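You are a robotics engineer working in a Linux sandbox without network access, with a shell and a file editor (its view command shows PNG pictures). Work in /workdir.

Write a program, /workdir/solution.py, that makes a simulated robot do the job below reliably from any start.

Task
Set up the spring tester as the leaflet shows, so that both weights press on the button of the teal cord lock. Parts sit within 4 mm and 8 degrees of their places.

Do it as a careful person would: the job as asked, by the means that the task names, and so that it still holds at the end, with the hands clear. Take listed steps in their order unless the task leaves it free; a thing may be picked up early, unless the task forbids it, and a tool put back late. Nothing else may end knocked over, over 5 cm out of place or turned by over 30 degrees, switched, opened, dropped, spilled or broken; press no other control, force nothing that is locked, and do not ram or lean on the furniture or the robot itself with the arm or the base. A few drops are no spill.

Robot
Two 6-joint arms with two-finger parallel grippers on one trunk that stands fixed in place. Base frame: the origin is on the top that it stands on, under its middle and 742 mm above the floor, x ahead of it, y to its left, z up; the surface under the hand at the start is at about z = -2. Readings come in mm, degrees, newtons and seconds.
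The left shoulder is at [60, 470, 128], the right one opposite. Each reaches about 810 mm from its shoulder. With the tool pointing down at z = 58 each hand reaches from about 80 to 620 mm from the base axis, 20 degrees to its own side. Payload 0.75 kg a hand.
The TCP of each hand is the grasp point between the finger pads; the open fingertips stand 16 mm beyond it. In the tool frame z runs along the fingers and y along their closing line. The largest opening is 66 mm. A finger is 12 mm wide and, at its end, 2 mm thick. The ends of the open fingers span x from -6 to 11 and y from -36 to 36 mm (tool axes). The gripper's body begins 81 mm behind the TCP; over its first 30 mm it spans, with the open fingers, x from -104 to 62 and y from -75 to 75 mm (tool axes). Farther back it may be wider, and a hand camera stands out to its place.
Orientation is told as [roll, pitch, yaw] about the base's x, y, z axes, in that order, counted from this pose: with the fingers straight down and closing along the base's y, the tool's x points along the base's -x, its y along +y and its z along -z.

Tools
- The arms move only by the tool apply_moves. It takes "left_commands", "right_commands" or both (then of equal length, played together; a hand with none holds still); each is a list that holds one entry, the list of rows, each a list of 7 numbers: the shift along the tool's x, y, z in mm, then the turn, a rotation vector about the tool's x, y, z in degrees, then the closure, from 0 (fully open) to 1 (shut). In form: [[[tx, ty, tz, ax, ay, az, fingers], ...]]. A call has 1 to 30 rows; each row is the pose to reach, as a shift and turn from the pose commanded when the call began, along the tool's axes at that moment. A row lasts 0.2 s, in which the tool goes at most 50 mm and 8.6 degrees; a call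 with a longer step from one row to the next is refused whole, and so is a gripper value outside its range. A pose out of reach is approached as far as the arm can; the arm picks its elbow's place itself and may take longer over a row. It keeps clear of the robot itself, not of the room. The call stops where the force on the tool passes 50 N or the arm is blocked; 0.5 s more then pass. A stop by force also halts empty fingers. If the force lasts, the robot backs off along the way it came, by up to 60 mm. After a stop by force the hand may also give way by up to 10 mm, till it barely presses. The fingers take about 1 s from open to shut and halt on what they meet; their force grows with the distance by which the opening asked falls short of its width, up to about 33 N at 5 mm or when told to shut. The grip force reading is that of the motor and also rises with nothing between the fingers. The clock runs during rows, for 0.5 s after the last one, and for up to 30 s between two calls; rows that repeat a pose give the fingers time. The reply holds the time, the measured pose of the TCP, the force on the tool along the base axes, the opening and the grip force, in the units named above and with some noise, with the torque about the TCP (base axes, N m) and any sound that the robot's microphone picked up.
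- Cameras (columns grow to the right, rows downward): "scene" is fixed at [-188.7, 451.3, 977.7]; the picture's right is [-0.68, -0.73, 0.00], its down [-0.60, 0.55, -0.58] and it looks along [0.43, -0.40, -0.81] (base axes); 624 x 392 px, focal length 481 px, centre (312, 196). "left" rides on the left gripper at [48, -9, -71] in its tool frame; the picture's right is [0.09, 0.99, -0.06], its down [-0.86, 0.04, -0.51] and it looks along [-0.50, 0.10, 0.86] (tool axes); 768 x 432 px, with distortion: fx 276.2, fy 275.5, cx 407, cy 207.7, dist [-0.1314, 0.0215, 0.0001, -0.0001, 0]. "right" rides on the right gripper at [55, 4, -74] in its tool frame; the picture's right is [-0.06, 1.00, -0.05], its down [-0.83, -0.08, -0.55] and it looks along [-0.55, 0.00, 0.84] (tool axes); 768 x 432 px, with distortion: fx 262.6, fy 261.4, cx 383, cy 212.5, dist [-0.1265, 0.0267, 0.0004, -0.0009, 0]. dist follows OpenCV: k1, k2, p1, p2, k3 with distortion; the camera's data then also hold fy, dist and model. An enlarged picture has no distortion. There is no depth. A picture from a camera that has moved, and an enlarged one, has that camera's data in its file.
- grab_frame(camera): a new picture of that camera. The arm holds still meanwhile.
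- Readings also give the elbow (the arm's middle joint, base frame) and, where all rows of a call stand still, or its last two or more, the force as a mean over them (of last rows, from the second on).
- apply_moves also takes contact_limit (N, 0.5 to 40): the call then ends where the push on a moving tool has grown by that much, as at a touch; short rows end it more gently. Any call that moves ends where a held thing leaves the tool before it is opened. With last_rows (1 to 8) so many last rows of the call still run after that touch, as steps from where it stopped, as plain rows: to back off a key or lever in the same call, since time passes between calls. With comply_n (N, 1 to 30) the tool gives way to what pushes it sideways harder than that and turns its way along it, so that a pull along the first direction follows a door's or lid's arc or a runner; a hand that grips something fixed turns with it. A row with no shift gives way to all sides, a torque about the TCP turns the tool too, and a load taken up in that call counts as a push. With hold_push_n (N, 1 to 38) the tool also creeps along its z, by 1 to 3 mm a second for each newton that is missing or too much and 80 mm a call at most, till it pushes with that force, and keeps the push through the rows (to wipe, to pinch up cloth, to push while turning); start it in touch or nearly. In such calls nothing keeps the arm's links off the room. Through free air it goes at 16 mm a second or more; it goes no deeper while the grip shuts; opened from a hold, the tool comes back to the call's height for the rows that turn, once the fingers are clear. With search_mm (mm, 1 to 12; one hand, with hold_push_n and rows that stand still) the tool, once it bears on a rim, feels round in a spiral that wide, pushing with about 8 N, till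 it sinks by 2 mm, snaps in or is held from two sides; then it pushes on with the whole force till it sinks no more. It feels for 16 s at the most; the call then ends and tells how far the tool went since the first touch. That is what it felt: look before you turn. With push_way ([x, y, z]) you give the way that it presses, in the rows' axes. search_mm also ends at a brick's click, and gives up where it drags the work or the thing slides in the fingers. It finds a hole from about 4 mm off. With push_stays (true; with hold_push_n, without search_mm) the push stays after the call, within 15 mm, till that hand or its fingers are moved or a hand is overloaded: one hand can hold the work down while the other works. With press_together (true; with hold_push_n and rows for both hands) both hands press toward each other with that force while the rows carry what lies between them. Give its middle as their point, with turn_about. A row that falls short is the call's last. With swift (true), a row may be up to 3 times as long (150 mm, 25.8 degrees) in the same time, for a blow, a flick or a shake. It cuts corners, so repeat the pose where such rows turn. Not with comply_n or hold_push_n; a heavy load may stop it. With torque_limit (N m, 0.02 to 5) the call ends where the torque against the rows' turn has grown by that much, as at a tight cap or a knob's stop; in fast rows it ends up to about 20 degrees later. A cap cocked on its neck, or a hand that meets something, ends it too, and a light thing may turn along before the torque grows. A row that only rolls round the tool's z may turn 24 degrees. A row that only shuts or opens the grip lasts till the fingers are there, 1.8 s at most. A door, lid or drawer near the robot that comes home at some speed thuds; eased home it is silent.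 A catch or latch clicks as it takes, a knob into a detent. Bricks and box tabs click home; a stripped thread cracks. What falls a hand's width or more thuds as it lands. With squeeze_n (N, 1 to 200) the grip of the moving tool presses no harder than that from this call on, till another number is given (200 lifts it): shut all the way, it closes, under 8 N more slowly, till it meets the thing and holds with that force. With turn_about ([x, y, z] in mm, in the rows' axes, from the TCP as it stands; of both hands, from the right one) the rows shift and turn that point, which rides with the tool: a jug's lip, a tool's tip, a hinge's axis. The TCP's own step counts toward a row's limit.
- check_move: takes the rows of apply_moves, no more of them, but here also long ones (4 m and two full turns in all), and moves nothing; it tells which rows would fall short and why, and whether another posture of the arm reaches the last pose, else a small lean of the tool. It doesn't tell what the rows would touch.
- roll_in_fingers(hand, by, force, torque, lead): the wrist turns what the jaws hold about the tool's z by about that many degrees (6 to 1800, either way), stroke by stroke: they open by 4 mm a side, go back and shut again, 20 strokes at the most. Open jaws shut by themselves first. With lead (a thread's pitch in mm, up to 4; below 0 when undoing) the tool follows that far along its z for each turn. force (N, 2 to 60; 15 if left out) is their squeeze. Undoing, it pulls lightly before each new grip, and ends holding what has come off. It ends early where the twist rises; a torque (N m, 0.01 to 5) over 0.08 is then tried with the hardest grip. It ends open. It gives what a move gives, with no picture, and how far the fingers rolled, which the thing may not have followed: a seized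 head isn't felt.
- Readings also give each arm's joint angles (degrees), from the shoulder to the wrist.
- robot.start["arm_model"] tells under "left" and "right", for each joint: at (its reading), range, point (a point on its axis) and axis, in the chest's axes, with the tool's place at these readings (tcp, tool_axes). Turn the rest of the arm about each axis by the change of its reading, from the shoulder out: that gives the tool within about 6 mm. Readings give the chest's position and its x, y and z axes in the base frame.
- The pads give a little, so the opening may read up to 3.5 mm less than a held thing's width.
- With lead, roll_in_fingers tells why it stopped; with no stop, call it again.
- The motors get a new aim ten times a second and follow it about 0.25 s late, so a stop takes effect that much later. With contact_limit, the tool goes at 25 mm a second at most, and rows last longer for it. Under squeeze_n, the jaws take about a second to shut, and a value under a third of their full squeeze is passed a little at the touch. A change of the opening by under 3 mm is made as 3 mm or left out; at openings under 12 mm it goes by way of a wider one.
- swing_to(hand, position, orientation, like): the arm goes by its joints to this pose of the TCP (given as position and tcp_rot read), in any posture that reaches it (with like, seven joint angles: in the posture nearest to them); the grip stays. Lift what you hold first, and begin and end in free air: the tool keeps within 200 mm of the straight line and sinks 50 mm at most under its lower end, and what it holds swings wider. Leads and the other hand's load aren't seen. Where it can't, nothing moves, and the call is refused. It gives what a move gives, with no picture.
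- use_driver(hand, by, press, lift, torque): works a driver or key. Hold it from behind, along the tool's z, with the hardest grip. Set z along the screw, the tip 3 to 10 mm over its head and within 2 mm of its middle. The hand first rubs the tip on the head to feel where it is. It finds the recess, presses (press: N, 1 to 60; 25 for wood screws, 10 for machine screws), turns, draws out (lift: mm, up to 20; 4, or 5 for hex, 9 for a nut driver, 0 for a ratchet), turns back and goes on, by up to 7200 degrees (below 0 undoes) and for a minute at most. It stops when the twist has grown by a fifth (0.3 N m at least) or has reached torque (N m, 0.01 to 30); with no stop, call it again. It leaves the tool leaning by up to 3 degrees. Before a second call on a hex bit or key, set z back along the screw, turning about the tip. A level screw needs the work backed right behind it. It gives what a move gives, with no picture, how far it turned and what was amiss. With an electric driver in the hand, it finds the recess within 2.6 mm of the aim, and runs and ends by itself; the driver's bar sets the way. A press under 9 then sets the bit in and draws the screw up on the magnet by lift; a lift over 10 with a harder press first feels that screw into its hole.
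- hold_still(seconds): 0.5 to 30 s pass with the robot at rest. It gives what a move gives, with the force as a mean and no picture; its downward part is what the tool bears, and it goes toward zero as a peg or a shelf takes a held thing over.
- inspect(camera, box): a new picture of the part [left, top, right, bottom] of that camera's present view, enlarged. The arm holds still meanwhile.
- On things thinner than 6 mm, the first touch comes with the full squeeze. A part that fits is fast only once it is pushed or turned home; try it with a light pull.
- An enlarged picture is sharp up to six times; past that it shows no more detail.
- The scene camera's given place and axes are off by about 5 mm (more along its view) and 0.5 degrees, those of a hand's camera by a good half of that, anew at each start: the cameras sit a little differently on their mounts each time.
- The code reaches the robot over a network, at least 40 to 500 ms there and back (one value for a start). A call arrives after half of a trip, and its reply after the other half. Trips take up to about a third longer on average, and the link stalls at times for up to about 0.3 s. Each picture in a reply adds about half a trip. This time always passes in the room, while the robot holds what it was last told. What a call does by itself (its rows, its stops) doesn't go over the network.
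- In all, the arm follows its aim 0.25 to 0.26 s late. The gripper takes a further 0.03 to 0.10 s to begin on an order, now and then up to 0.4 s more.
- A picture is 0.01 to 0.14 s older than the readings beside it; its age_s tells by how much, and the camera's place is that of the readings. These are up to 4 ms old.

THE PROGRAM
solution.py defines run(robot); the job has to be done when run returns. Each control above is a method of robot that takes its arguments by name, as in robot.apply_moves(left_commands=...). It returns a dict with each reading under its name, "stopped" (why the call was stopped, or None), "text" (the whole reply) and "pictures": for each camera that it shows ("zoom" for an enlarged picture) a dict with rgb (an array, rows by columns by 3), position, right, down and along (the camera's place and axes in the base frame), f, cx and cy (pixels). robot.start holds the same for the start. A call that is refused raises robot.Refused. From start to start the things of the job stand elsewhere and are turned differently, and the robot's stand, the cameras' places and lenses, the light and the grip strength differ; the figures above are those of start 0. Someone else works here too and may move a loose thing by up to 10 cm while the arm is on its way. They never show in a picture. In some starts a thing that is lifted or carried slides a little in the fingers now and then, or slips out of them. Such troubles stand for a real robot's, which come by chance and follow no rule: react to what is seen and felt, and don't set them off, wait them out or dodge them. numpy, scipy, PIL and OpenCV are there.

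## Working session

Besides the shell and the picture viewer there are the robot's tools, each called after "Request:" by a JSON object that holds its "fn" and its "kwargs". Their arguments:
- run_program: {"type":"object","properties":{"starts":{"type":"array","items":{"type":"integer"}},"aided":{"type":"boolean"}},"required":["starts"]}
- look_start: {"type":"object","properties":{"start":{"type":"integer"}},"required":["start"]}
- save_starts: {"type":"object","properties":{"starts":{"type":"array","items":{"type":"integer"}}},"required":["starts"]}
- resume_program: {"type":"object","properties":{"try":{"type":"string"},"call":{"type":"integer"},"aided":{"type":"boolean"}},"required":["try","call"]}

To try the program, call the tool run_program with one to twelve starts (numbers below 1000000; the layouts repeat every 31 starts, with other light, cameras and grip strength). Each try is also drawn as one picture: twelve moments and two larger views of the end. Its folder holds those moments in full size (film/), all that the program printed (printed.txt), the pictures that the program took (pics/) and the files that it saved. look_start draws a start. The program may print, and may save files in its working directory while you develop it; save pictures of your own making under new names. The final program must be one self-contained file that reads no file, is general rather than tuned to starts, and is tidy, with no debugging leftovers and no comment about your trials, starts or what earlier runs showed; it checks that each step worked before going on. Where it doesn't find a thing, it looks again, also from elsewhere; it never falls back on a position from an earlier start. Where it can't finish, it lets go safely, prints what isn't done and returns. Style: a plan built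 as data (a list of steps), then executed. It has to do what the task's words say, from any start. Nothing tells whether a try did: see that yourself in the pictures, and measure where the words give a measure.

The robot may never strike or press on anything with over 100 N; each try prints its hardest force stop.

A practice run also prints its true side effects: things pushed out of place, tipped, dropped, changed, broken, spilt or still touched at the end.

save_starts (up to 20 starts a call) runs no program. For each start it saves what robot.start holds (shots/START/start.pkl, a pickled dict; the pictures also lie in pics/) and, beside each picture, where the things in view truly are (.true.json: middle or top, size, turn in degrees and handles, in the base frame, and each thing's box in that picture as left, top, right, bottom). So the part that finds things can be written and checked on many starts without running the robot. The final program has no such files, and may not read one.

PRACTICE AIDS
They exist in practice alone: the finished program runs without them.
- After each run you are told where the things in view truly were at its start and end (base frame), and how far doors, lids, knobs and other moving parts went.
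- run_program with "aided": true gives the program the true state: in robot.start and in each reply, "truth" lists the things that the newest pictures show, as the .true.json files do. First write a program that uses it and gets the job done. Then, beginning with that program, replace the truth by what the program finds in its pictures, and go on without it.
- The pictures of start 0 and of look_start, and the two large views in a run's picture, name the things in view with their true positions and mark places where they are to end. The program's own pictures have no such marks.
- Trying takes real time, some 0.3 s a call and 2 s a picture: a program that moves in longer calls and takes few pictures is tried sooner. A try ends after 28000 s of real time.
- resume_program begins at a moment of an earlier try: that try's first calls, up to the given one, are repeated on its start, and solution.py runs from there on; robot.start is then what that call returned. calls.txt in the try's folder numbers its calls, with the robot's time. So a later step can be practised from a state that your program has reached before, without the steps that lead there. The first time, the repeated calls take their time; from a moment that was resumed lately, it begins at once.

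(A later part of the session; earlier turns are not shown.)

```bash
cd /workdir && cat src/d_vision.py src/e_world.py
```

```text
# ---------------------------------------------------------------- seeing

Sighting = namedtuple("Sighting", "pose score support share certainty")
CELL = 3.0
MAP = box(np.arange(-30, 720, CELL), np.arange(-750, 600, CELL), [0]).reshape(250, 450, 3)


def blurred(layer, mm):
    return cv2.GaussianBlur(layer.astype(np.float32), (0, 0), mm / CELL)


class View:
    """An undistorted picture, its camera's pose, the fingers' shape and pose, and samples of the table's colour."""

    def __init__(self, picture, camera, fingers, greens):
        self.camera, self.fingers, self.greens = camera, fingers, greens
        self.focal, self.centre = picture["f"], np.array([picture["cx"], picture["cy"]]) - 0.5
        self.image = cv2.GaussianBlur(np.array(picture["rgb"], np.float32), (0, 0), 0.8)
        self.size = np.array(self.image.shape[1::-1])

    @cached_property
    def tones(self):
        """Colour and, counting less because of shadows, brightness, as logarithms."""
        logs = np.log(self.image + 15)
        return 1.4 * logs - 1.15 * logs.mean(2, keepdims=True)

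    @cached_property
    def grain(self):
        """For each pixel, how surely an edge runs there and its direction, as a doubled angle."""
        smooth = cv2.GaussianBlur(self.tones, (0, 0), 1.0)
        slope = (cv2.Sobel(smooth, -1, 1, 0) + 1j * cv2.Sobel(smooth, -1, 0, 1)) / 4
        power = (abs(slope) ** 2).sum(2)
        return (slope ** 2).sum(2) / (0.5 * power + 0.5 * cv2.dilate(power, np.ones((5, 5))) + 4 * np.median(power) + 2e-4)

    @cached_property
    def colours(self):
        """Each pixel's redness, blueness and lightness."""
        logs = np.log(self.image + 6)
        return np.dstack([logs[..., 0] - logs[..., 1], logs[..., 2] - logs[..., 1], logs[..., 1]])

    @cached_property
    def tints(self):
        """The colours against the table's. Where green alone is burnt out, red tells how much of it is missing."""
        tints = self.colours - np.median(self.greens or [(-0.15, -0.15, 5.2)], 0)
        burnt = (self.image[..., 1:2] > 250) & (self.image[..., :1] < 249)
        return tints + burnt * np.maximum(tints[..., :1], 0) * (-1, -1, 1)

    def sample_green(self):
        """Takes the commonest colour in front of the robot for the table's."""
        places = box(range(40, 400, 4), range(-350, 350, 4), [0])
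        colours = self.at(self.colours, self.project(places[self.shows(places, [(TRUNK, np.eye(4))])]))
        colours = colours[(colours[:, 2] > 4.2) & (colours[:, 2] < 5.54)]
        for tolerance in (0.12, 0.06):
            if len(colours) > 1000:
                colours = colours[norm((colours - np.median(colours, 0))[:, :2], axis=1) < tolerance]
        if len(colours) > 1000:
            self.greens.append((*np.median(colours[:, :2], 0), np.percentile(colours[:, 2], 70)))

    def from_above(self, z):
        """The tints on the map's cells at a height, and which cells the picture covers steeply enough."""
        pixels, rays = self.project(MAP + z * Z), MAP + z * Z - self.camera[:3, 3]
        covered = ((pixels > 0) & (pixels < self.size - 1)).all(2) & (unit(rays)[..., 2] < -0.55)
        return np.moveaxis(self.at(self.tints, pixels), 2, 0), covered

    def patches(self, kind, z):
        """The middle and the heading of each patch on the table that has a kind's colour and size."""
        tints, covered = self.from_above(z)
        mask = kind.colour(*tints) & covered
        merit = blurred(mask, kind.size) - blurred(mask, 1.6 * kind.size)
        peaks = (merit > 0.13) & (merit == cv2.dilate(merit, np.ones((int(kind.size) | 1,) * 2)))
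        peaks &= blurred(is_table(*tints[:2]) & covered, kind.size + 20) > 0.06
        for peak in MAP[peaks][np.argsort(-merit[peaks])]:
            cells = MAP[mask][norm(MAP[mask] - peak, axis=1) < 1.3 * kind.shape.radius]
            middle, (length, width), yaw = cv2.minAreaRect(cells[:, :2].astype(np.float32))
            yield np.append(middle, 0) if kind.shape.lines else peak, yaw + 90 * (width > length)

    def project(self, points):
        local = carry(inverse(self.camera), points)
        return local[..., :2] / np.maximum(local[..., 2:], 1e-3) * self.focal + self.centre

    def shows(self, points, blockers=()):
        pixels = self.project(points)
        shown = ((pixels > 3) & (pixels < self.size - 4)).all(1)
        for shape, pose in [self.fingers, *blockers]:
            back = inverse(pose)
            shown[shown] = ~shape.hides(carry(back, points[shown]), carry(back, self.camera[:3, 3]))
        return shown

    def at(self, layer, pixels):
        columns, rows = np.moveaxis(np.clip(pixels + 0.5, 0, self.size - 1).astype(int), -1, 0)
        return layer[rows, columns]

    def outline(self, shape, pose, blockers):
        """The edge points in sight, their normals in the picture, and what share of all edges they are."""
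        eye = carry(inverse(pose), self.camera[:3, 3])
        points, ways, probes = shape.edges(eye, max(2.5 * norm(eye - shape.middle) / self.focal, shape.radius / 35))
        facing = ~shape.hides(probes, eye) & (norm(np.cross(ways, unit(points - eye)), axis=1) > 0.4)
        shown = facing & self.shows(carry(pose, probes), blockers)
        along = unit(self.project(carry(pose, points + 0.01 * ways)) - self.project(carry(pose, points)))
        return points[shown], along[shown, ::-1] * (1, -1), shown.sum() / facing.sum()

    def crossings(self, pixels, normals, reach):
        """Along each normal, the distances to the four clearest edges and their weights."""
        steps = np.arange(-reach - 2, reach + 3.0)
        spots = (pixels[:, None] + steps[:, None] * normals[:, None]).astype(np.float32)
        aside = (normals[:, None, ::-1] * (1.5, -1.5)).astype(np.float32)
        sharp, clear = (norm(strip[:, 2:] - strip[:, :-2], axis=2) for strip in (
            sum(cv2.remap(layer, spots + k * aside, None, cv2.INTER_LINEAR, borderMode=cv2.BORDER_REPLICATE)
                for k in (-1, 0, 1)) / 3 for layer in (self.image, self.tones)))
        before, peak, after = sharp[:, :-2], sharp[:, 1:-1], sharp[:, 2:]
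        is_peak = (peak > before) & (peak >= after)
        distance = steps[2:-2] + is_peak * 0.5 * (before - after) / (before - 2 * peak + after - 1e-6)
        weight = is_peak * clear[:, 1:-1] ** 2 / (clear[:, 1:-1] ** 2 + 0.05 ** 2)
        best = np.argsort(-weight, axis=1)[:, :4]
        return np.take_along_axis(distance, best, 1), np.take_along_axis(weight, best, 1)

    def locate(self, kind, pose, pivot, doubt, blockers=()):
        """Fits a thing's edges to the picture. `doubt` is how far it may be shifted and turned in `pivot`'s axes."""
        shape, doubt, held = kind.shape, np.array(doubt, float), inverse(pivot) @ pose
        unseen = Sighting(pose, 0.0, 0.0, 0.0, np.zeros((6, 6)))
        coloured = np.ones(self.size[::-1], bool)
        if kind.plain:
            red, blue, light = np.moveaxis(self.tints, 2, 0)
            coloured = cv2.dilate(np.uint8(kind.colour(red, blue, light) | (light < -1.6)), np.ones((7, 7))) > 0

        def agreement(pixels, normals):
            along = (self.at(self.grain, pixels) * (normals[:, 0] - 1j * normals[:, 1]) ** 2).real
            return np.where(self.at(coloured, pixels), along + 0.15 * kind.plain, -0.6)

        def placed(change):
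            return pivot @ nudge(change * doubt) @ held

        def flow(change, points):
            pixels = self.project(carry(placed(change), points))
            moved = [self.project(carry(placed(change + step), points)) for step in np.eye(6) * 1e-3]
            return pixels, np.stack(moved - pixels, -1) * 1e3

        def slid(change):
            """The best plain shift of the outline across the picture, and its merit."""
            points, normals, _ = self.outline(shape, placed(change), blockers)
            if len(points) < 12:
                return -np.inf, change
            few = slice(None, None, len(points) // 160 + 1)
            pixels, motion = flow(change, points[few])
            drift = motion.mean(0) * (1, 1, 1, 0, 0, 0)
            spread = drift @ drift.T + np.eye(2)
            reach = np.minimum(3 * np.sqrt(np.diag(spread)), 70)
            slides = box(*[np.arange(-r, r, max(1.0, r / 35)) for r in reach], [0])[:, :2]
            changes = change + slides @ inverse(spread) @ drift
            merit = agreement(pixels + slides[:, None], normals[few]).mean(1) - 0.008 * (changes ** 2).sum(1)
            return merit.max(), changes[merit.argmax()]

        loosest = 3 + doubt[3:].argmax()
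        turns = (0, -0.6, 0.6, -1.2, 1.2, -2, 2) if doubt[loosest] > 2.5 else (0,)
        change = max((slid(np.eye(6)[loosest] * amount) for amount in turns), key=lambda option: option[0])[1]
        noise = max(0.3, 0.15 * self.focal / norm(carry(pose, shape.middle) - self.camera[:3, 3]))
        for width in (6.0, 3.0, 1.5):
            points, normals, share = self.outline(shape, placed(change), blockers)
            if len(points) < 12:
                return unseen
            pixels, motion = flow(change, points)
            slopes, first = (motion * normals[..., None]).sum(1), change
            distance, weight = self.crossings(pixels, normals, int(2 * width))
            for blur in width * np.array([1, 0.8, 0.65, 0.5, 0.45, 0.4]):
                pull = weight * np.exp(-0.5 * ((distance - (slopes @ (change - first))[:, None]) / blur) ** 2)
                wanted = (pull * distance).sum(1) / (pull.sum(1) + 1e-9) + slopes @ first
                trust = pull.sum(1) / (pull.sum(1) + 0.15) * min(1, 30 / len(points)) / (noise ** 2 + (blur / 3) ** 2)
                certainty = slopes.T @ (slopes * trust[:, None])
                change = np.linalg.solve(certainty + np.eye(6), slopes.T @ (trust * wanted))
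        pixels = self.project(carry(placed(change), points))
        match, apart = agreement(pixels, normals), np.unique(pixels // 4, axis=0, return_index=True)[1]
        return Sighting(placed(change), match.mean() * min(1, share / 0.25) - 0.002 * change @ change,
                        (match[apart] - 0.1).sum(), share, certainty / np.outer(doubt, doubt))


# ---------------------------------------------------------------- what is where, and how to get there

PINCH = np.array([3.0, 0, 14.5])  # the gripping point between the fingertips
SPARE = 10.0  # how much wider than a thing the fingers open
Move = namedtuple("Move", "cost arm tool width goal")


def leaning(tilts):
    """Tool poses that point down and lean, with the camera's side low for positive tilts."""
    return frame(turns_about(1, -np.asarray(tilts, float)) @ TOOL_DOWN)


def aloft(tools, rise, kind):
    """Tool poses that much higher, from which the camera sees past a held thing."""
    return shift(rise * Z - kind.aside * unit(tools[..., :3, 0] * (1, 1, 0))) @ tools


HOLDS = leaning(np.arange(-135, 136, 7.5)) @ shift(-PINCH)


class World:
    def __init__(self, arms):
        self.arms = arms
        self.things = [Thing(kind) for kind in (BASE, RACK, BRIDGE, WEIGHT, WEIGHT, ROD, NEST, POST, POST, LOCK)]
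        self.base, self.rack, self.rod = (self.loose(kind)[0] for kind in (BASE, RACK, ROD))
        self.table = 0.0
        self.shunned = []  # arms and postures in which the present step has failed
        self.seen, self.bare = np.zeros((2, *MAP.shape[:2]), bool)
        # Until the table has been looked over, tall things may stand anywhere and leaflets all along the back.
        self.room, self.mapped = np.zeros(MAP.shape[:2]), False
        self.leaflets = [shift((380, y, 0)) for y in (-420, 0, 420)]

    def loose(self, kind):
        return [thing for thing in self.things if thing.kind is kind and thing.seat is None]

    def solids(self, *but):
        return [(TRUNK, np.eye(4))] + [(thing.shape, thing.pose) for thing in self.things if thing.score and thing not in but]

    def rivals(self, kind, pose):
        """The things, known to lie at a pose, that could be mistaken for one of a kind."""
        return [thing for thing in self.things if thing.score and kind in STEEL and thing.kind in STEEL and thing.seat is None
                and norm((thing.middle() - carry(pose, kind.shape.middle))[:2]) < 1.3 * thing.kind.size + 3]

    def is_mistaken(self, kind, pose):
        """Whether what looks like a loose part is a fitted one, or a picture on a leaflet."""
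        middle = carry(pose, kind.shape.middle)
        fitted = [carry(holder.pose, place) for holder in self.things for other, place in holder.bears if other is kind]
        return (any(norm(place - middle) < 12 for place in fitted)
                or self.mapped and any(LEAFLET.gap(carry(inverse(leaflet), middle)) < -3 for leaflet in self.leaflets))

    def note(self, thing, sighting):
        thing.pose, thing.score = sighting.pose, sighting.score
        if thing is self.base and self.rod.seat is not None:
            self.rod.pose = thing.pose @ self.rod.seat
        elif thing.seat is not None:
            thing.seat = inverse(self.base.pose) @ thing.pose

    def attach(self, thing, holder, x, z):
        """From now on a fitted part counts as a piece of its holder; the rod, which sways, stays apart."""
        if thing is self.rod:
            thing.seat = inverse(holder.pose) @ thing.pose
        else:
            holder.kind = replace(holder.kind, shape=holder.shape.joined(thing.shape, x, z))
            holder.bears.append((thing.kind, thing.shape.middle + (x, 0, z)))
            self.things.remove(thing)

    def top_at(self, place, kind):
        """The height of what a thing would lie on at a place: the table, or a larger flat thing."""
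        return self.table + max([0] + [
            thing.kind.deck for thing in self.things if thing.score and thing.shape.lines and thing.kind.size > kind.size + 5
            and thing.shape.gap(carry(inverse(thing.pose), (*place[:2], self.table + 7))) < 0])

    def map_table(self, view):
        tints, covered = view.from_above(self.table)
        covered[covered] = view.shows(MAP[covered] + self.table * Z, self.solids())
        self.seen |= covered
        self.bare |= covered & (blurred(is_table(*tints[:2]), 3) > 0.7)

    def map_obstacles(self):
        """Finds the two leaflets by their front feet; whatever else covers the table counts as clutter."""
        bare, covered = self.bare.astype(np.float32), (self.seen & ~self.bare).astype(np.float32)
        around = box(*[np.arange(-95, 96) * CELL] * 2, [0]).reshape(191, 191, 3)
        yaws, merits = np.arange(-40, 41, 2.0), []
        for yaw in yaws:
            depth, side, _ = np.moveaxis(around @ turn(yaw * Z), 2, 0)
            front, foot, under = (((abs(side) < 210) & (depth > a) & (depth < b)).astype(np.float32)
                                  for a, b in ((-15, 0), (0, 15), (6, 180)))
            merits.append(np.minimum(cv2.filter2D(bare, -1, front), cv2.filter2D(covered, -1, foot))
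                          - cv2.filter2D(bare, -1, foot + 0.3 * under) - 0.5 * cv2.filter2D(covered, -1, front))
        merits = np.array(merits) * (abs(MAP[..., 0] - 430) < 150)
        self.leaflets = []
        while len(self.leaflets) < 2 and merits.max() > 60:
            best, row, column = np.unravel_index(merits.argmax(), merits.shape)
            self.leaflets.append(frame(turn(yaws[best] * Z), MAP[row, column] + self.table * Z))
            merits *= abs(MAP[..., 1] - MAP[row, column, 1]) > 390
        clutter = (blurred(covered, 5) > 0.7) | (blurred(self.seen, 40) < 0.05)
        for shape, pose in self.solids():
            for z in (5, 38):
                clutter &= shape.gap(carry(inverse(pose), MAP + (self.table + z) * Z)) > 14
        self.room, self.mapped = CELL * cv2.distanceTransform(np.uint8(~clutter), cv2.DIST_L2, 5), True

    def gaps(self, arm, q, hand, *but, now=False):
        """How far the arm stays from each obstacle (rows) in each posture (columns).

        The other hand counts where it is `now`, or else at its home, to which it will have gone.
        """
        centres, radii = arm.body(q, hand)
        cells = np.clip((centres[..., :2] - MAP[0, 0, :2]) / CELL + 0.5, 0, np.array(MAP.shape[:2]) - 1).astype(int)
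        height, clutter = centres[..., 2] - self.table, 42 if self.mapped else 100
        gaps = [height + 3, -FENCE.gap(centres), np.maximum(self.room[cells[..., 0], cells[..., 1]] - 4, height - clutter)]
        for shape, pose in (*self.solids(*but), *[(LEAFLET, pose) for pose in self.leaflets],
                            *[(HAND, other.tool() if now else other.home) for other in self.arms if other is not arm]):
            local = carry(inverse(pose), centres)
            gap = norm(local - shape.middle, axis=-1) - shape.radius
            close = gap < radii + 30
            gap[close] = shape.gap(local[close])
            gaps.append(gap)
        return (np.array(gaps) - radii).min(-1)

    def strain(self, arm, tools, hand, *but, margin=12.0):
        """How awkward and how cramped tool poses are; infinite for those that can't be taken."""
        q = arm.solve(tools)
        slack = np.minimum(q - LOWEST, HIGHEST - q)
        possible = (slack > 0).all(-1) & (tools[..., 2, 2] < -0.1)
        q, slack, tools = q[possible], slack[possible], tools[possible]
        gaps = self.gaps(arm, q, hand, *but)
        cramped = np.where(gaps < -2, np.inf, np.maximum(1 - gaps / margin, 0) ** 2 + 2 * np.maximum(1 - 6 * gaps / margin, 0) ** 2)
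        awkward = (np.maximum(1 - slack / 20, 0) ** 2).sum(1) + (q[:, 3] / 150) ** 2 + (q[:, 5] / 220) ** 2
        awkward += (np.maximum(38 - q[:, 2], 0) / 10) ** 2  # a stretched arm aims badly
        awkward += sum(2 * np.exp(-(norm(q - posture, axis=1) / 25) ** 2) for failed, posture in self.shunned if failed is arm)
        cost = np.full(possible.shape, np.inf)
        cost[possible] = cramped.sum(0) + awkward + 2 * (tools[:, 2, 0] + 0.2) ** 2 + 10 * tools[:, 2, 1] ** 2
        return cost

    def vantages(self, arm, points, distance, hand, *but):
        """Tool poses from which the camera looks at one of the points past the fingertips, and their costs."""
        ahead = arm.mount[:3, 3] + distance * unit(np.array([-0.27, 0, 1]))
        tools = (shift(np.reshape(points, (-1, 1, 1, 3))) @ ANY_SPIN[::2, None] @ leaning([-30, -10, 10, 30])
                 @ shift(-ahead)).reshape(-1, 4, 4)
        costs = self.strain(arm, tools, hand, *but, margin=40.0)
        if not (costs < 4).any():
            raise Trouble(f"the {arm.side} hand has no room to look from")
        return tools[costs < 4], costs[costs < 4]

    def route(self, arm, goal, hand, *but):
        """Closely spaced postures that lead to a tool pose clear of everything, or None."""
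        start, end = arm.q, arm.solve(goal)
        wanted = np.minimum(self.gaps(arm, np.array([start, end]), hand, *but, now=True).min(1) - 1, 20)
        lowest = min(arm.tool()[2, 3], goal[2, 3])
        if norm((goal - arm.tool())[:2, 3]) > 50 or abs(end - start).max() > 30:
            lowest = self.table + 110 + hand[:, 2].max()
        best = (-np.inf, None)
        detours = itertools.product((0, 40, 90, 140, 190), (0, 60, 130, 200, -61), *[(0, -35, -80)] * 2)
        for rise, inward, *ends in sorted(detours, key=norm):
            first, last = arm.raised(start, lowest + rise, ends[0]), arm.raised(end, lowest + rise, ends[1])
            corners = [start, first, arm.raised((first + last) / 2, lowest + rise, inward), last, end]
            way = np.vstack([np.linspace(a, b, 30) for a, b in zip(corners, corners[1:])])
            gaps = self.gaps(arm, way, hand, *but, now=True).min(1)
            if (gaps >= wanted).all():
                return way
            best = max(best, ((gaps - np.minimum(wanted - 2, 4)).min(), way), key=lambda option: option[0])
        return best[1] if best[0] >= 0 else None

    def access(self, arm, tools, width, thing, rise):
        """The cost of coming down onto tool poses from that much higher."""
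        hand = hand_balls(min(width + SPARE, WIDEST))
        costs = self.strain(arm, tools, hand, thing)
        for higher in (shift(rise / 2 * Z) @ tools, shift(rise * Z) @ tools, aloft(tools, rise, thing.kind)):
            possible = np.isfinite(costs)
            costs[possible] = np.maximum(costs[possible], self.strain(arm, higher[possible], hand, thing))
        return costs

    def holds(self, thing, pose, rise=30.0, travel=0.0):
        """For each arm, grip and tilt: the best tool pose for holding a thing at a pose, and its cost."""
        shape = (len(self.arms), len(thing.kind.grips), len(HOLDS))
        tools, costs = np.zeros((*shape, 4, 4)), np.zeros(shape)
        for (i, arm), (j, (grip, width)) in itertools.product(enumerate(self.arms), enumerate(thing.kind.grips)):
            options = pose @ np.array(thing.kind.spins)[:, None] @ nudge(grip) @ HOLDS
            cost = self.access(arm, options, width, thing, rise) + 0.2 * j + grip[3] / 30
            cost += travel * abs(arm.solve(options) - arm.q).sum(-1)
            tools[i, j], costs[i, j] = options[cost.argmin(0), range(len(HOLDS))], cost.min(0)
        return tools, costs

    def free_poses(self, thing):
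        """Ways to lay a thing down on clear stretches of the table."""
        places = MAP[::6, ::6].reshape(-1, 3) + self.table * Z
        room = np.min([(self.room * self.bare)[::6, ::6].ravel()]
                      + [shape.gap(carry(inverse(pose), places + z * Z)) for shape, pose in self.solids(thing) for z in (5, 38)], 0)
        merit = np.where(room > thing.shape.radius + 8, np.minimum(room, 80) - 0.15 * norm(places - (230, 0, 0), axis=1), -np.inf)
        for _ in range(7):
            if np.isfinite(merit.max()):
                place = places[merit.argmax()]
                merit[norm(places - place, axis=1) < 70] = -np.inf
                for rest in thing.kind.parks:
                    stands = abs(turn(rest)[2, 2]) > 0.99 and not thing.shape.lines
                    for yaw in range(0, 360, 360 if stands else 45):
                        yield thing.kind.lying(rest, yaw, place)

    def plan(self, thing, goal, rise, travel):
        """The best way to take a thing to its goal, or else to a place on the table that leads on to it."""
        tools, taking = self.holds(thing, thing.pose, travel=travel)
        placing = self.holds(thing, goal, rise)
        placing = placing[1] + 60 * placing[0][..., 2, 0] ** 4

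        def best(costs, pose):
            arm, grip, tilt = np.unravel_index(costs.argmin(), costs.shape)
            return Move(costs.min(), self.arms[arm], tools[arm, grip, tilt], thing.kind.grips[grip][1], pose)

        moves = [best(taking + placing, None)]
        if moves[0].cost > 6:
            relays = [(pose, self.holds(thing, pose)[1] + 1.5) for pose in self.free_poses(thing)]
            for _ in range(3):
                placing = np.min([placing] + [there + (there + placing).min() for _, there in relays], 0)
            moves += [best(taking + there + (there + placing).min(), pose) for pose, there in relays]
        return min(moves, key=lambda move: move.cost)
```

```bash
cd /workdir && cat build.sh dev/debug_tail.py tools/log.sh tools/brief.py; ls; ls -d */ ; ls runs 2>/dev/null | tail -15
```

```text
#!/bin/bash
# ./build.sh [debug [stop-at-step]]
cd /workdir
cat src/*.py > solution.py
if [ "$1" = debug ]; then cat dev/debug_tail.py >> solution.py; echo "STOP='$2'" >> solution.py; fi
python3 -c "import runpy;runpy.run_path('solution.py')" && wc -l solution.py


# ======== dev only
import pickle,time,traceback
np.set_printoptions(suppress=True,precision=2,linewidth=200)
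DBG=open('debug.txt','w');REC=[];JOB=[]
def dbg(*a):
    print(*a,file=DBG,flush=True)
def _wrap(cls,name,after=None,before=None):
    f=getattr(cls,name)
    def g(self,*a,**k):
        if before:before(self,*a,**k)
        r=f(self,*a,**k)
        if after:after(self,r,*a,**k)
        return r
    setattr(cls,name,g)
def _sh(s): return s.__dict__.setdefault('_t',(s.pieces,s.lines,s.rings,s.sleeves))
TN={'base':'tester base','rack':'tester rack','bridge':'guide bridge','weight':'ring weight','push rod':'push rod','nest':'brass nest','post':'tester post','cord lock':'cord lock'}
class _Robot:
    def __init__(s,r): s.r=r;s.n=0;s.truth=None
    def __getattr__(s,k):
        f=getattr(s.r,k)
        if k in('start','Refused'):return f
        def g(**a):
            s.n+=1;r=f(**a);s.last=r
            if k=='inspect':s.truth=r.get('truth')
            if r['stopped'] or 'ound' in r['text']:dbg('   !!',s.n,r['stopped'],[l for l in r['text'].split('\n') if 'ound' in l])
            return r
        return g
def _look(job,view,*a,**k):
    p=dict(job.robot.last['pictures']['zoom']);p.pop('rgb')
    view.rec=dict(n=job.robot.n,pic=p,camera=view.camera,tool=job.arm.tool(),opening=job.arm.opening,side=job.arm.side,q=job.arm.q,fits=[],truth=job.robot.truth,table=job.world.table,wide=not a,greens=list(view.greens));REC.append(view.rec)
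def _locate(view,s,shape,pose,pivot,doubt,blockers=()):
    view.rec['fits'].append(dict(kind=shape.name,start=pose,pivot=pivot,doubt=doubt,pose=s.pose,score=s.score,support=s.support,shape=_sh(shape.shape),blockers=[(_sh(b),p) for b,p in blockers]))
def terr(kind,pose):
    m=carry(pose,{'cord lock':8*Z,'base':9*Z}.get(kind.name,kind.shape.middle))
    c=[m-x['centre'] for x in JOB[0].robot.truth or () if x['name']==TN[kind.name]]
    return 'at '+str(m.round(1))+' z'+str(pose[:3,2])+(' err '+str(min(c,key=norm).round(1)) if c else '')
def _sight(job,r,thing,doubt,*a,**k):
    f=max(REC[-1]['fits'],key=lambda f:f['score']);P=f['pivot']
    dbg('   sight',job.robot.n,thing.kind.name,r,round(f['score'],2),as_six(inverse(P)@f['pose']@inverse(f['start'])@P),terr(thing.kind,f['pose']))
_wrap(Job,'look',_look);_wrap(View,'locate',_locate);_wrap(Job,'sight',_sight)
_wrap(Job,'examine',lambda j,s,kind,*a:dbg('   examine',j.robot.n,kind.name,round(s.score,2),terr(kind,s.pose)))
_wrap(Job,'measure_grip',lambda j,r,*a,**k:dbg('   grip',j.robot.n,len(REC[-1]['fits']),round(max(REC[-1]['fits'],key=lambda f:f['support'])['score'],2),as_six(shift(-PINCH)@j.grip@inverse(j._g)@shift(PINCH)),j.arm.opening,terr(j.held.kind,j.held.pose)),lambda j,*a,**k:setattr(j,'_g',j.grip))
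_wrap(Job,'go',lambda j,r,T:dbg('  go',j.robot.n,j.arm.side,T[:3,3].round(),j.arm.q.round(),'off',(j.arm.tool()-T)[:3,3].round(1)))
_wrap(Arm,'settle',lambda a,r,T,*x,**k:dbg('   settle',a.robot.n-a._n,(a.tool()-T)[:3,3],turn_vector(a.tool()@inverse(T))),lambda a,*x,**k:setattr(a,'_n',a.robot.n))
_wrap(Arm,'line',lambda a,r,T,*x,**k:dbg('   line',a.robot.n,(a.tool()-T)[:3,3],a.reply[a.side+'_ft_force']))
_wrap(Job,'wiggle',lambda j,r,T,*a:dbg('   wiggle',j.robot.n,(j.arm.tool()-T)[:3,3],j.arm.reply[j.arm.side+'_ft_force']))
_wrap(World,'plan',lambda w,m,t,*a:dbg('  plan',t.kind.name,m.arm.side,round(m.cost,1),'lean',np.degrees(np.arcsin(-m.tool[2,0])).round(),m.arm.solve(m.tool).round(),None if m.goal is None else (m.goal[:3,3],m.goal[:3,2]),round(time.process_time()-w._t,1),'s'),lambda w,*a:setattr(w,'_t',time.process_time()))
_wrap(Job,'seek',None,lambda j,t:dbg('  SEEK',t.kind.name))
_wrap(Job,'__init__',lambda j,*a:JOB.append(j))
MOT=[]
_wrap(Arm,'send',lambda a,r,aims,*x,**k:MOT.append(dict(n=a.robot.n,side=a.side,q0=a._q0,q1=a.q,aims=a.angles(aims),load=a.load,f=a.reply[a.side+'_ft_force'],path=a._path,ways=a._ways)),lambda a,*x,**k:setattr(a,'_q0',a.q))
_wrap(Arm,'aims',None,lambda a,path,ways=0.,*x:(setattr(a,'_path',path),setattr(a,'_ways',ways)))
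FAULT=0;DROPPED={}
_follow=Arm.follow;_glide=Arm.glide;FAULTY=()
def _faulty_glide(arm,way):
    job=JOB[0]
    if FAULT and job.held is not None and job.held not in DROPPED and (not FAULTY or job.held.kind.name in FAULTY):
        rng=np.random.default_rng(int(abs(job.robot.start['left_position'][0])*10)+len(DROPPED)+100*FAULT);DROPPED[job.held]=1
        def follow(path,**k):
            n=rng.integers(2,len(path));p=np.vstack([path,path[-1],path[-1]])[:n+3];c=np.where(np.arange(len(p))<n-1,1,1-(job.width+7)/66)
            dbg('  FAULT',job.held.kind.name,n,len(path),arm.tool(path[n])[:3,3].round())
            try:arm.send(arm.aims(p),c)
            finally:arm.opening=0;arm.closure=c[-1]
            raise Trouble('injected drop')
        arm.follow=follow
        try:_glide(arm,way)
        finally:del arm.follow
    _glide(arm,way)
Arm.glide=_faulty_glide
_ti=Trouble.__init__
def _tinit(s,*a): dbg('  TROUBLE',JOB[0].robot.n,*a);_ti(s,*a)
Trouble.__init__=_tinit
_attempt=attempt
def attempt(job,step,*a):
    dbg('STEP',step.name,'call',job.robot.n,'t',job.arm.reply['time_s'],'cpu',round(time.process_time()))
    if STOP and step.name.startswith(STOP):raise SystemExit
    r=_attempt(job,step,*a)
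    if step.action.__name__=='calibrate':
        for a in job.arms:dbg('  CAL',a.side,a.offsets,as_six(inverse(a.told_mount)@a.mount))
        dbg('  CAL base',as_six(job.world.base.pose))
    if step.action.__name__=='survey':
        dbg('  LEAFLETS',[as_six(p).round() for p in job.world.leaflets])
        w=job.world;SURVEY.update(things=[(t.kind.name,t.pose,t.score) for t in w.things],seen=w.seen.copy(),bare=w.bare.copy(),room=w.room.astype('f2'),leaflets=w.leaflets,table=w.table)
    return r
SURVEY={}
_run=run
def run(robot):
    try:_run(_Robot(robot))
    except SystemExit:pass
    finally:
        j=JOB[0];dbg('END call',j.robot.n,'t',j.arm.reply['time_s'],'cpu',round(time.process_time()))
        pickle.dump(dict(rec=REC,survey=SURVEY,mot=MOT,cal=[(a.offsets,a.mount) for a in j.arms],start=dict(robot.start)),open('log.pkl','wb'))
#!/bin/bash
# log.sh RUN [from-step-prefix] [to-step-prefix]
awk -v a="STEP ${2:-nest}" -v b="STEP ${3:-zzz}" 'index($0,a)==1{p=1} index($0,b)==1{p=0} p' /workdir/runs/$1/debug.txt | sed 's/  */ /g; s/\[ /[/g' | cut -c1-170
import sys,glob,re
for pat in sys.argv[1:]:
  for d in sorted(glob.glob(f'/workdir/runs/{pat}*'),key=lambda d:int(d.split('start')[1])):
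    print('==',d.split('/')[-1]);step='';row=[]
    for l in open(d+'/debug.txt'):
        l=re.sub(' +',' ',l).replace('[ ','[').strip();w=l.split()
        if w[0]=='STEP':step=' '.join(w[1:3])
        if w[0]=='END':print(l)
        if w[0]=='plan':plan=l
        if w[0] in('TROUBLE','SEEK','FAULT','wiggle') and 'injected' not in l or (w[0]=='!!' and 'left the tool' not in l):print(f' [{step}]',l[:110])
        if w[0]=='sight':
            m=re.search(r'(True|False) (\S+) \[(.*?)\]',l);c=[abs(float(x)) for x in m[3].split()]
            if float(m[2])<.52 or max(c[:2])>6 or c[2]>9:print(f' [{step}]',l[:130])
        if w[0]=='grip':
            c=[abs(float(x)) for x in re.search(r'\[(.*?)\]',l)[1].split()]
            if int(w[2])>4 or float(w[3])<.5 or max(c)>3:print(f' [{step}]',l[:130])
build.sh
debug.txt
dev
pics
runs
shots
solution.py
src
start0
tools
v
dev/
pics/
runs/
shots/
src/
start0/
tools/
v/
024_start62
025_start62
026_start62
027_start32
027_start74
027_start75
027_start76
027_start77
027_start78
027_start79
027_start80
027_start81
027_start93
027_start94
027_start95
```

```bash
cd /workdir && tail -n 70 runs/027_start80/debug.txt | sed 's/  */ /g; s/\[ /[/g' | cut -c1-190; cat runs/027_start80/printed.txt | tail -20
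```

```text
 go 1930 right [202. -175. 270.] [68. -80. 73. -5. 103. 124.] off [2.3 1.9 3.5]
 examine 1933 weight 0.74 at [497.7 7.9 6.3] z[-0. -0. 1.] err [2.7 -2.1 -1.7]
 examine 1934 weight 0.0 at [441. -285. 7.1] z[0. 0. 1.] err [-54. -295. -0.9]
 examine 1935 weight 0.12 at [566.1 -11.9 3.7] z[0. -0.01 1. ] err [71.1 -21.9 -4.3]
 examine 1936 weight 0.0 at [621. -267. 7.1] z[0. 0. 1.] err [126. -277. -0.9]
 go 1937 right [259. -253. 284.] [42. -86. 76. 10. 106. 42.] off [0.5 2.8 3.9]
 examine 1940 weight 0.04 at [295.4 43.3 105.9] z[0.01 0.08 1. ] err [2.4 0.3 14.9]
 examine 1941 weight 0.08 at [315.8 142. 25.9] z[-0.52 0.12 0.85] err [22.8 99. -65.1]
 examine 1942 weight 0.39 at [135.2 -552.8 20.5] z[-0.99 0.13 0.09] err [-157.8 -595.8 -70.5]
 examine 1943 weight 0.0 at [366. -117. 7.1] z[0. 0. 1.] err [-129. -127. -0.9]
 examine 1944 weight 0.48 at [637.6 -86.9 21.8] z[-0.26 0.95 0.15] err [142.6 -96.9 13.8]
 go 1945 right [109. -53. 284.] [78. -63. 46. 13. 107. 79.] off [3.1 3.6 5.7]
 examine 1948 weight -0.15 at [293.8 39.4 89. ] z[-0.01 0.06 1. ] err [0.8 -3.6 -2. ]
 examine 1949 weight 0.79 at [497.2 5.4 4.8] z[0.02 0.01 1. ] err [2.2 -4.6 -3.2]
 examine 1950 weight 0.18 at [364. 69. 24.9] z[-0.39 0.92 -0.06] err [71. 26. -66.1]
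 examine 1951 weight 0.0 at [531. 204. 7.1] z[0. 0. 1.] err [36. 194. -0.9]
 examine 1952 weight 0.58 at [543.8 -34.6 18.5] z[0.59 -0. 0.81] err [48.8 -44.6 10.5]
 go 1953 right [311. -153. 270.] [55. -74. 64. -6. 93. 52.] off [1.9 1. 5.3]
 examine 1956 weight 0.11 at [293.7 41.2 90.5] z[0. 0.07 1. ] err [0.7 -1.8 -0.5]
 examine 1957 weight 0.19 at [303.4 112.9 8.2] z[-0.1 -0.65 0.75] err [10.4 69.9 -82.8]
 examine 1958 weight 0.23 at [356.5 -413.4 18.7] z[0.99 0.12 0.09] err [-138.5 -423.4 10.7]
 examine 1959 weight 0.82 at [496.7 8.2 5.5] z[-0.02 0. 1. ] err [1.7 -1.8 -2.5]
 examine 1960 weight 0.16 at [548. -511.6 22.9] z[0.78 -0.62 -0.07] err [53. -521.6 14.9]
 go 1961 right [386. -253. 270.] [36. -78. 70. -3. 89. 33.] off [-0.2 0.8 4.2]
 examine 1964 weight 0.76 at [497. 9.5 6. ] z[-0. -0.01 1. ] err [2. -0.5 -2. ]
 examine 1965 weight 0.12 at [561.2 -5.8 10.5] z[0.56 -0.08 0.82] err [66.2 -15.8 2.5]
 examine 1966 weight 0.0 at [603. -414. 7.1] z[0. 0. 1.] err [108. -424. -0.9]
 examine 1967 weight 0.0 at [600. -102. 20.1] z[-1. 0. 0.] err [105. -112. 12.1]
 go 1968 right [320. -423. 330.] [10. -94. 75. 3. 108. 8.] off [-1.2 3.3 1.5]
 go 1969 left [396. 256. 286.] [-27. -65. 49. -10. 113. -59.] off [1.1 -0.4 8.2]
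 examine 1972 weight 0.77 at [497.2 3.1 4.8] z[-0.01 -0.01 1. ] err [2.2 -6.9 -3.2]
 examine 1973 weight 0.2 at [569.1 -45.6 19.3] z[-0. -1. 0.08] err [74.1 -55.6 11.3]
 examine 1974 weight 0.0 at [381. 438. 7.1] z[0. 0. 1.] err [88. 395. -83.9]
 examine 1975 weight 0.0 at [528. 183. 7.1] z[0. 0. 1.] err [33. 173. -0.9]
 go 1976 left [356. 340. 268.] [-19. -91. 83. -7. 91. 42.] off [0. 1.6 7.9]
 examine 1979 weight 0.74 at [496.7 2.9 5.2] z[-0. 0. 1.] err [1.7 -7.1 -2.8]
 examine 1980 weight 0.31 at [38.4 -1.1 15. ] z[0.07 0.67 0.74] err [-254.6 -44.1 -76. ]
 examine 1981 weight 0.19 at [569.1 -35.3 13.6] z[-0.56 0.08 0.83] err [74.1 -45.3 5.6]
 examine 1982 weight 0.0 at [336. 117. 7.1] z[0. 0. 1.] err [43. 74. -83.9]
 go 1983 left [265. 194. 268.] [-47. -80. 72. -11. 102. 103.] off [0.2 -0.5 7.3]
 examine 1986 weight 0.51 at [293.3 39.1 89.6] z[-0. 0.04 1. ] err [0.3 -3.9 -1.4]
 examine 1987 weight 0.0 at [289.2 -5. 25.1] z[0. 0. 1.] err [-3.8 -48. -65.9]
 examine 1988 weight 0.0 at [198. -54. 7.1] z[0. 0. 1.] err [-95. -97. -83.9]
 examine 1989 weight 0.0 at [36. 216. 7.1] z[0. 0. 1.] err [-257. 173. -83.9]
 examine 1990 weight 0.0 at [249. -246. 7.1] z[0. 0. 1.] err [-44. -289. -83.9]
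 go 1991 left [394. 195. 269.] [-51. -69. 62. 28. 94. 103.] off [-0.2 -0.2 6.5]
 examine 1994 weight 0.12 at [293.2 39.3 91. ] z[0. 0.09 1. ] err [0.2 -3.7 0. ]
 examine 1995 weight 0.0 at [267.6 1.5 25.1] z[0. 0. 1.] err [-25.4 -41.5 -65.9]
 examine 1996 weight 0.24 at [48.6 15.2 11.9] z[-0.53 -0.11 0.84] err [-244.4 -27.8 -79.1]
 examine 1997 weight 0.0 at [489. 66. 7.1] z[0. 0. 1.] err [-6. 56. -0.9]
 examine 1998 weight 0.0 at [350.7 302.5 29.1] z[0. 0. 1.] err [57.7 259.5 -61.9]
 go 1999 left [176. 143. 286.] [-75. -82. 71. 8. 100. 109.] off [0.3 0.2 7.7]
 examine 2002 weight 0.25 at [293.6 39.8 89.2] z[0. 0.03 1. ] err [0.6 -3.2 -1.8]
 examine 2003 weight 0.01 at [313.3 30.4 37.4] z[0.31 -0.95 0.06] err [20.3 -12.6 -53.6]
 examine 2004 weight 0.5 at [141.2 -351.7 16.2] z[-0.01 -0.59 0.81] err [-151.8 -394.7 -74.8]
 examine 2005 weight 0.3 at [79.7 -356.9 11.6] z[-0.01 -0.59 0.81] err [-213.3 -399.9 -79.4]
 examine 2006 weight 0.0 at [96. -27. 7.1] z[0. 0. 1.] err [-197. -70. -83.9]
 plan weight right 39.5 lean -26.0 [93. -89. 142. -25. 62. -1.] None 2.0 s
 go 2008 left [320. 423. 330.] [-9. -94. 73. -1. 112. -8.] off [-0.5 -0.4 8.9]
 TROUBLE 2011 the right arm fell short of its goal
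 plan weight right 40.5 lean -26.0 [93. -89. 142. -25. 62. -1.] None 2.0 s
 TROUBLE 2013 the right arm fell short of its goal
 plan weight right 41.8 lean -26.0 [93. -89. 142. -25. 62. -1.] None 2.0 s
 TROUBLE 2015 the right arm fell short of its goal
STEP lay the part down call 2015 t 5879.7 cpu 3077
STEP take both hands away call 2015 t 5879.7 cpu 3077
 go 2016 left [320. 423. 330.] [-9. -94. 73. -1. 111. -8.] off [0.3 -0.2 9.1]
 TROUBLE 2017 the right arm fell short of its goal
 TROUBLE 2018 the right arm fell short of its goal
END call 2018 t 5890.0 cpu 3077
nest into the base's pocket: injected drop
cord lock into the nest, button up: injected drop
first post into the base: injected drop
second post into the base: injected drop
bridge onto the posts: the right arm stopped: stopped in row 5 (right hand): the held thing left the tool; the commanded pose is now the measured one
push rod through the bridge: injected drop
first weight onto the rod: injected drop
second weight onto the rod: no hand can get at the weight
second weight onto the rod: no hand can get at the weight
second weight onto the rod: no hand can get at the weight
second weight onto the rod: the weight is not where it is seen from afar
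second weight onto the rod: the right arm fell short of its goal
second weight onto the rod: the right arm fell short of its goal
second weight onto the rod: the right arm fell short of its goal
take both hands away: the right arm fell short of its goal
take both hands away: the right arm fell short of its goal
Not done: second weight onto the rod; check the tester from the side; take both hands away
```

```bash
cd /workdir && tools/log.sh 027_start95 "push rod" | head -80
```

```text
STEP push rod through the bridge call 724 t 1885.0 cpu 618
 plan push rod left 0.4 lean 8.0 [-75. -68. 94. 4. 56. -12.] None 0.8 s
 go 725 right [320. -423. 330.] [11. -93. 75. -3. 109. 13.] off [0.2 -1.3 0.9]
 go 726 left [179. 78. 125.] [-75. -70. 89. 4. 63. -12.] off [-0.2 -0.9 -0.2]
 sight 728 push rod True 0.83 [-1.32 -0.25 0.99 0.55 -0.25 0.08] at [177.6 78.1 44. ] z[-0.01 -0.01 1. ] err [2.6 3.1 2. ]
 plan push rod left 0.1 lean 7.0 [-76. -68. 93. 4. 56. -13.] None 0.8 s
 settle 2 [0.02 -0.19 0.3 ] [0.02 -0.1 -0.13]
 line 731 [0.65 0.13 0.47] [0.5, -1.1, -0.8]
 settle 2 [-0.53 -0.18 -0.33] [-0. -0.08 0. ]
 grip 738 4 0.75 [-0.65 -0.15 6.09 0.04 -0.34 -0. ] 9.9 at [177.8 76.3 77.4] z[-0.01 -0. 1. ] err [2.8 2.3 2.4]
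 FAULT push rod 10 13 [172. -61. 194.]
 TROUBLE 739 injected drop
 SEEK push rod
 go 743 left [95. 2. 271.] [-90. -58. 43. 10. 98. -54.] off [-0.1 0. 0.6]
 examine 746 push rod 0.06 at [182.8 -59.1 90.8] z[-0.01 -0. 1. ] err [-54.2 -66.1 74.8]
 examine 747 push rod 0.08 at [483.6 3.2 44.6] z[0. -0.02 1. ] err [246.6 -3.8 28.6]
 examine 748 push rod 0.17 at [152.2 -64.6 52. ] z[-0.03 -0.04 1. ] err [-84.8 -71.6 36. ]
 examine 749 push rod 0.58 at [241.2 9.9 17.9] z[0.78 0.54 -0.31] err [4.2 2.9 1.9]
 go 750 left [227. 30. 271.] [-67. -59. 45. -7. 97. 56.] off [-1.3 2.6 2.8]
 examine 753 push rod 0.02 at [175.3 -61.2 88.3] z[-0.01 0.01 1. ] err [-61.7 -68.2 72.3]
 examine 754 push rod 0.12 at [461.1 -294.9 21.6] z[-0.73 -0.52 0.45] err [224.1 -301.9 5.6]
 examine 755 push rod 0.1 at [604.8 -167.7 21.8] z[-0.56 0.69 0.47] err [367.8 -174.7 5.8]
 examine 756 push rod 0.07 at [-29.3 151. 14.6] z[-0.26 -0.91 -0.32] err [-266.3 144. -1.4]
 examine 757 push rod 0.08 at [507.3 -93.4 42.1] z[-0.01 0.01 1. ] err [270.3 -100.4 26.1]
 go 758 left [302. 130. 271.] [-51. -69. 59. -8. 95. 72.] off [0.8 0.8 0.7]
 examine 761 push rod 0.02 at [178.4 -52.8 79.9] z[-0.01 -0.02 1. ] err [-58.6 -59.8 63.9]
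 examine 762 push rod 0.15 at [-22.4 94.6 12.8] z[-0.23 0.93 -0.27] err [-259.4 87.6 -3.2]
 examine 763 push rod 0.14 at [509.5 -64.2 16.6] z[0.23 0.91 -0.34] err [272.5 -71.2 0.6]
 examine 764 push rod 0.09 at [-12.1 216.2 14.9] z[-0.23 0.93 -0.3 ] err [-249.1 209.2 -1.1]
 examine 765 push rod 0.16 at [510.7 -12.2 15.3] z[-0.23 -0.89 0.4 ] err [273.7 -19.2 -0.7]
 go 766 left [152. 30. 271.] [-76. -64. 53. -6. 93. 47.] off [0.3 -0.5 -0.5]
 examine 769 push rod 0.01 at [175.8 -49.3 80.9] z[-0.05 -0.01 1. ] err [-61.2 -56.3 64.9]
 examine 770 push rod 0.14 at [-22.3 133.8 16.5] z[-0.3 -0.89 -0.34] err [-259.3 126.8 0.5]
 examine 771 push rod 0.15 at [499.1 -128.9 20.4] z[0.4 0.84 -0.36] err [262.1 -135.9 4.4]
 examine 772 push rod 0.22 at [45.1 -9.1 30.3] z[-0.58 0.64 0.51] err [-191.9 -16.1 14.3]
 examine 773 push rod 0.17 at [458.5 -276. 20.9] z[0.56 0.74 -0.36] err [221.5 -283. 4.9]
 go 775 left [147. -58. 268.] [-74. -56. 46. -21. 78. -129.] off [-0.7 -0.1 -0.2]
 examine 778 push rod 0.1 at [174.2 -61.2 90.5] z[-0.01 0.01 1. ] err [-62.8 -68.2 74.5]
 examine 779 push rod 0.2 at [515.7 171.2 14.5] z[0.25 -0.93 -0.27] err [278.7 164.2 -1.5]
 examine 780 push rod 0.17 at [151.9 -60.6 44.4] z[0.61 -0.67 0.43] err [-85.1 -67.6 28.4]
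 examine 781 push rod 0.17 at [447.2 -389.4 15. ] z[0.48 0.81 -0.33] err [210.2 -396.4 -1. ]
 examine 782 push rod 0.0 at [498. -51. 42.5] z[0. 0. 1.] err [261. -58. 26.5]
 go 784 left [227. 130. 271.] [-60. -78. 71. -7. 91. 63.] off [-0.8 2.2 -0.4]
 examine 787 push rod 0.04 at [172.3 -63.3 90. ] z[-0.01 0. 1. ] err [-64.7 -70.3 74. ]
 examine 788 push rod 0.16 at [-33.9 82.6 21.6] z[0.41 0.82 0.4 ] err [-270.9 75.6 5.6]
 examine 789 push rod 0.17 at [508.7 5.4 20.7] z[0.8 -0.22 0.55] err [271.7 -1.6 4.7]
 examine 790 push rod 0.11 at [-31.9 211.3 23.2] z[-0.85 0.02 0.52] err [-268.9 204.3 7.2]
 examine 791 push rod 0.26 at [540.5 -138.1 20.2] z[0.56 0.77 -0.31] err [303.5 -145.1 4.2]
 go 792 left [320. 423. 330.] [-11. -93. 75. 1. 107. -7.] off [-1.8 0.5 0.3]
 go 794 right [249. -251. 287.] [43. -93. 84. 7. 98. 107.] off [0.2 -0.5 -1.9]
 examine 797 push rod 0.17 at [455.4 -338.3 32. ] z[0.81 -0.15 0.56] err [218.4 -345.3 16. ]
 examine 798 push rod 0.2 at [506.8 -138.4 21.9] z[0.87 0.1 0.48] err [269.8 -145.4 5.9]
 examine 799 push rod 0.18 at [194. -488.9 6.9] z[0.91 -0.3 -0.28] err [-43. -495.9 -9.1]
 go 800 right [249. -51. 287.] [63. -59. 42. 5. 103. 127.] off [-0.8 0.3 -0.6]
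 examine 803 push rod 0.06 at [173.3 -56.9 88.6] z[-0.03 -0. 1. ] err [-63.7 -63.9 72.6]
 examine 804 push rod 0.12 at [593.8 -315.7 23.3] z[0.89 0.08 0.45] err [356.8 -322.7 7.3]
 examine 805 push rod 0.15 at [171. -12.2 37.8] z[-0.66 -0.63 0.41] err [-66. -19.2 21.8]
 examine 806 push rod 0.11 at [506.7 241.9 16.8] z[0.44 -0.84 -0.32] err [269.7 234.9 0.8]
 examine 807 push rod 0.53 at [242. 9.2 17.8] z[0.78 0.53 -0.32] err [5. 2.2 1.8]
 plan push rod left 19.6 lean 64.0 [-45. -32. 71. -61. 81. 131.] None 9.3 s
 go 808 right [320. -423. 330.] [11. -94. 75. -3. 109. 13.] off [-0.6 -0.2 0.2]
 go 811 left [265. 24. 73.] [-45. -38. 70. -60. 84. 126.] off [0.3 0.3 -0.2]
 sight 813 push rod True 0.79 [1.16 -0.49 0.74 -0. 0. -0.03] at [243.2 8.8 18.6] z[0.78 0.53 -0.32] err [6.2 1.8 2.6]
 plan push rod left 18.9 lean 64.0 [-45. -32. 70. -61. 82. 131.] None 9.2 s
 settle 1 [-0.76 0.62 -0.56] [0.09 -0.04 -0.12]
 line 815 [0.89 0.08 -1.09] [2.0, -2.0, -1.8]
 settle 1 [0.49 0.29 -0.68] [-0.01 -0.04 -0.14]
 grip 821 4 0.58 [0.13 0.58 -0.25 0.18 0.6 0.17] 9.9 at [243.3 8.2 69.5] z[0.79 0.53 -0.31] err [5.3 2.2 2.5]
 go 823 left [184. -56. 156.] [-63. -42. 50. -43. 83. -81.] off [0.9 -0.2 -0.2]
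 sight 825 base False 0.18 [0.92 -0.73 -3.91 -0.05 -0.12 -0.09] at [175.4 -61.4 7. ] z[-0.01 0. 1. ] err [5.4 1.6 1. ]
 SEEK base
 go 826 left [170. 102. 271.] [-78. -78. 71. 8. 89. -43.] off [-0.5 0.5 -0.4]
 examine 829 base 0.74 at [172.8 -60.6 5.1] z[-0.01 -0.01 1. ] err [2.8 2.4 -0.9]
 go 830 left [182. -57. 154.] [-63. -42. 50. -43. 83. -82.] off [-1.2 0.2 -0.2]
 sight 832 base False 0.16 [2.51 -0. 4.35 0.04 0.03 0.11] at [174.9 -60.7 5.5] z[-0.01 -0.01 1. ] err [4.9 2.3 -0.5]
 SEEK base
 go 833 left [170. 102. 271.] [-78. -78. 71. 9. 89. -43.] off [-1.1 -0.6 0.2]
 examine 837 base 0.75 at [172.9 -60.7 5.2] z[-0.01 -0.01 1. ] err [2.9 2.3 -0.8]
 go 838 left [182. -57. 154.] [-63. -42. 50. -43. 84. -82.] off [0.2 0.9 -0.5]
 sight 840 base False 0.17 [1.65 -0.58 -3.14 -0.05 -0.12 0.13] at [175. -61.1 6. ] z[-0.01 -0.01 1. ] err [5. 1.9 0. ]
```

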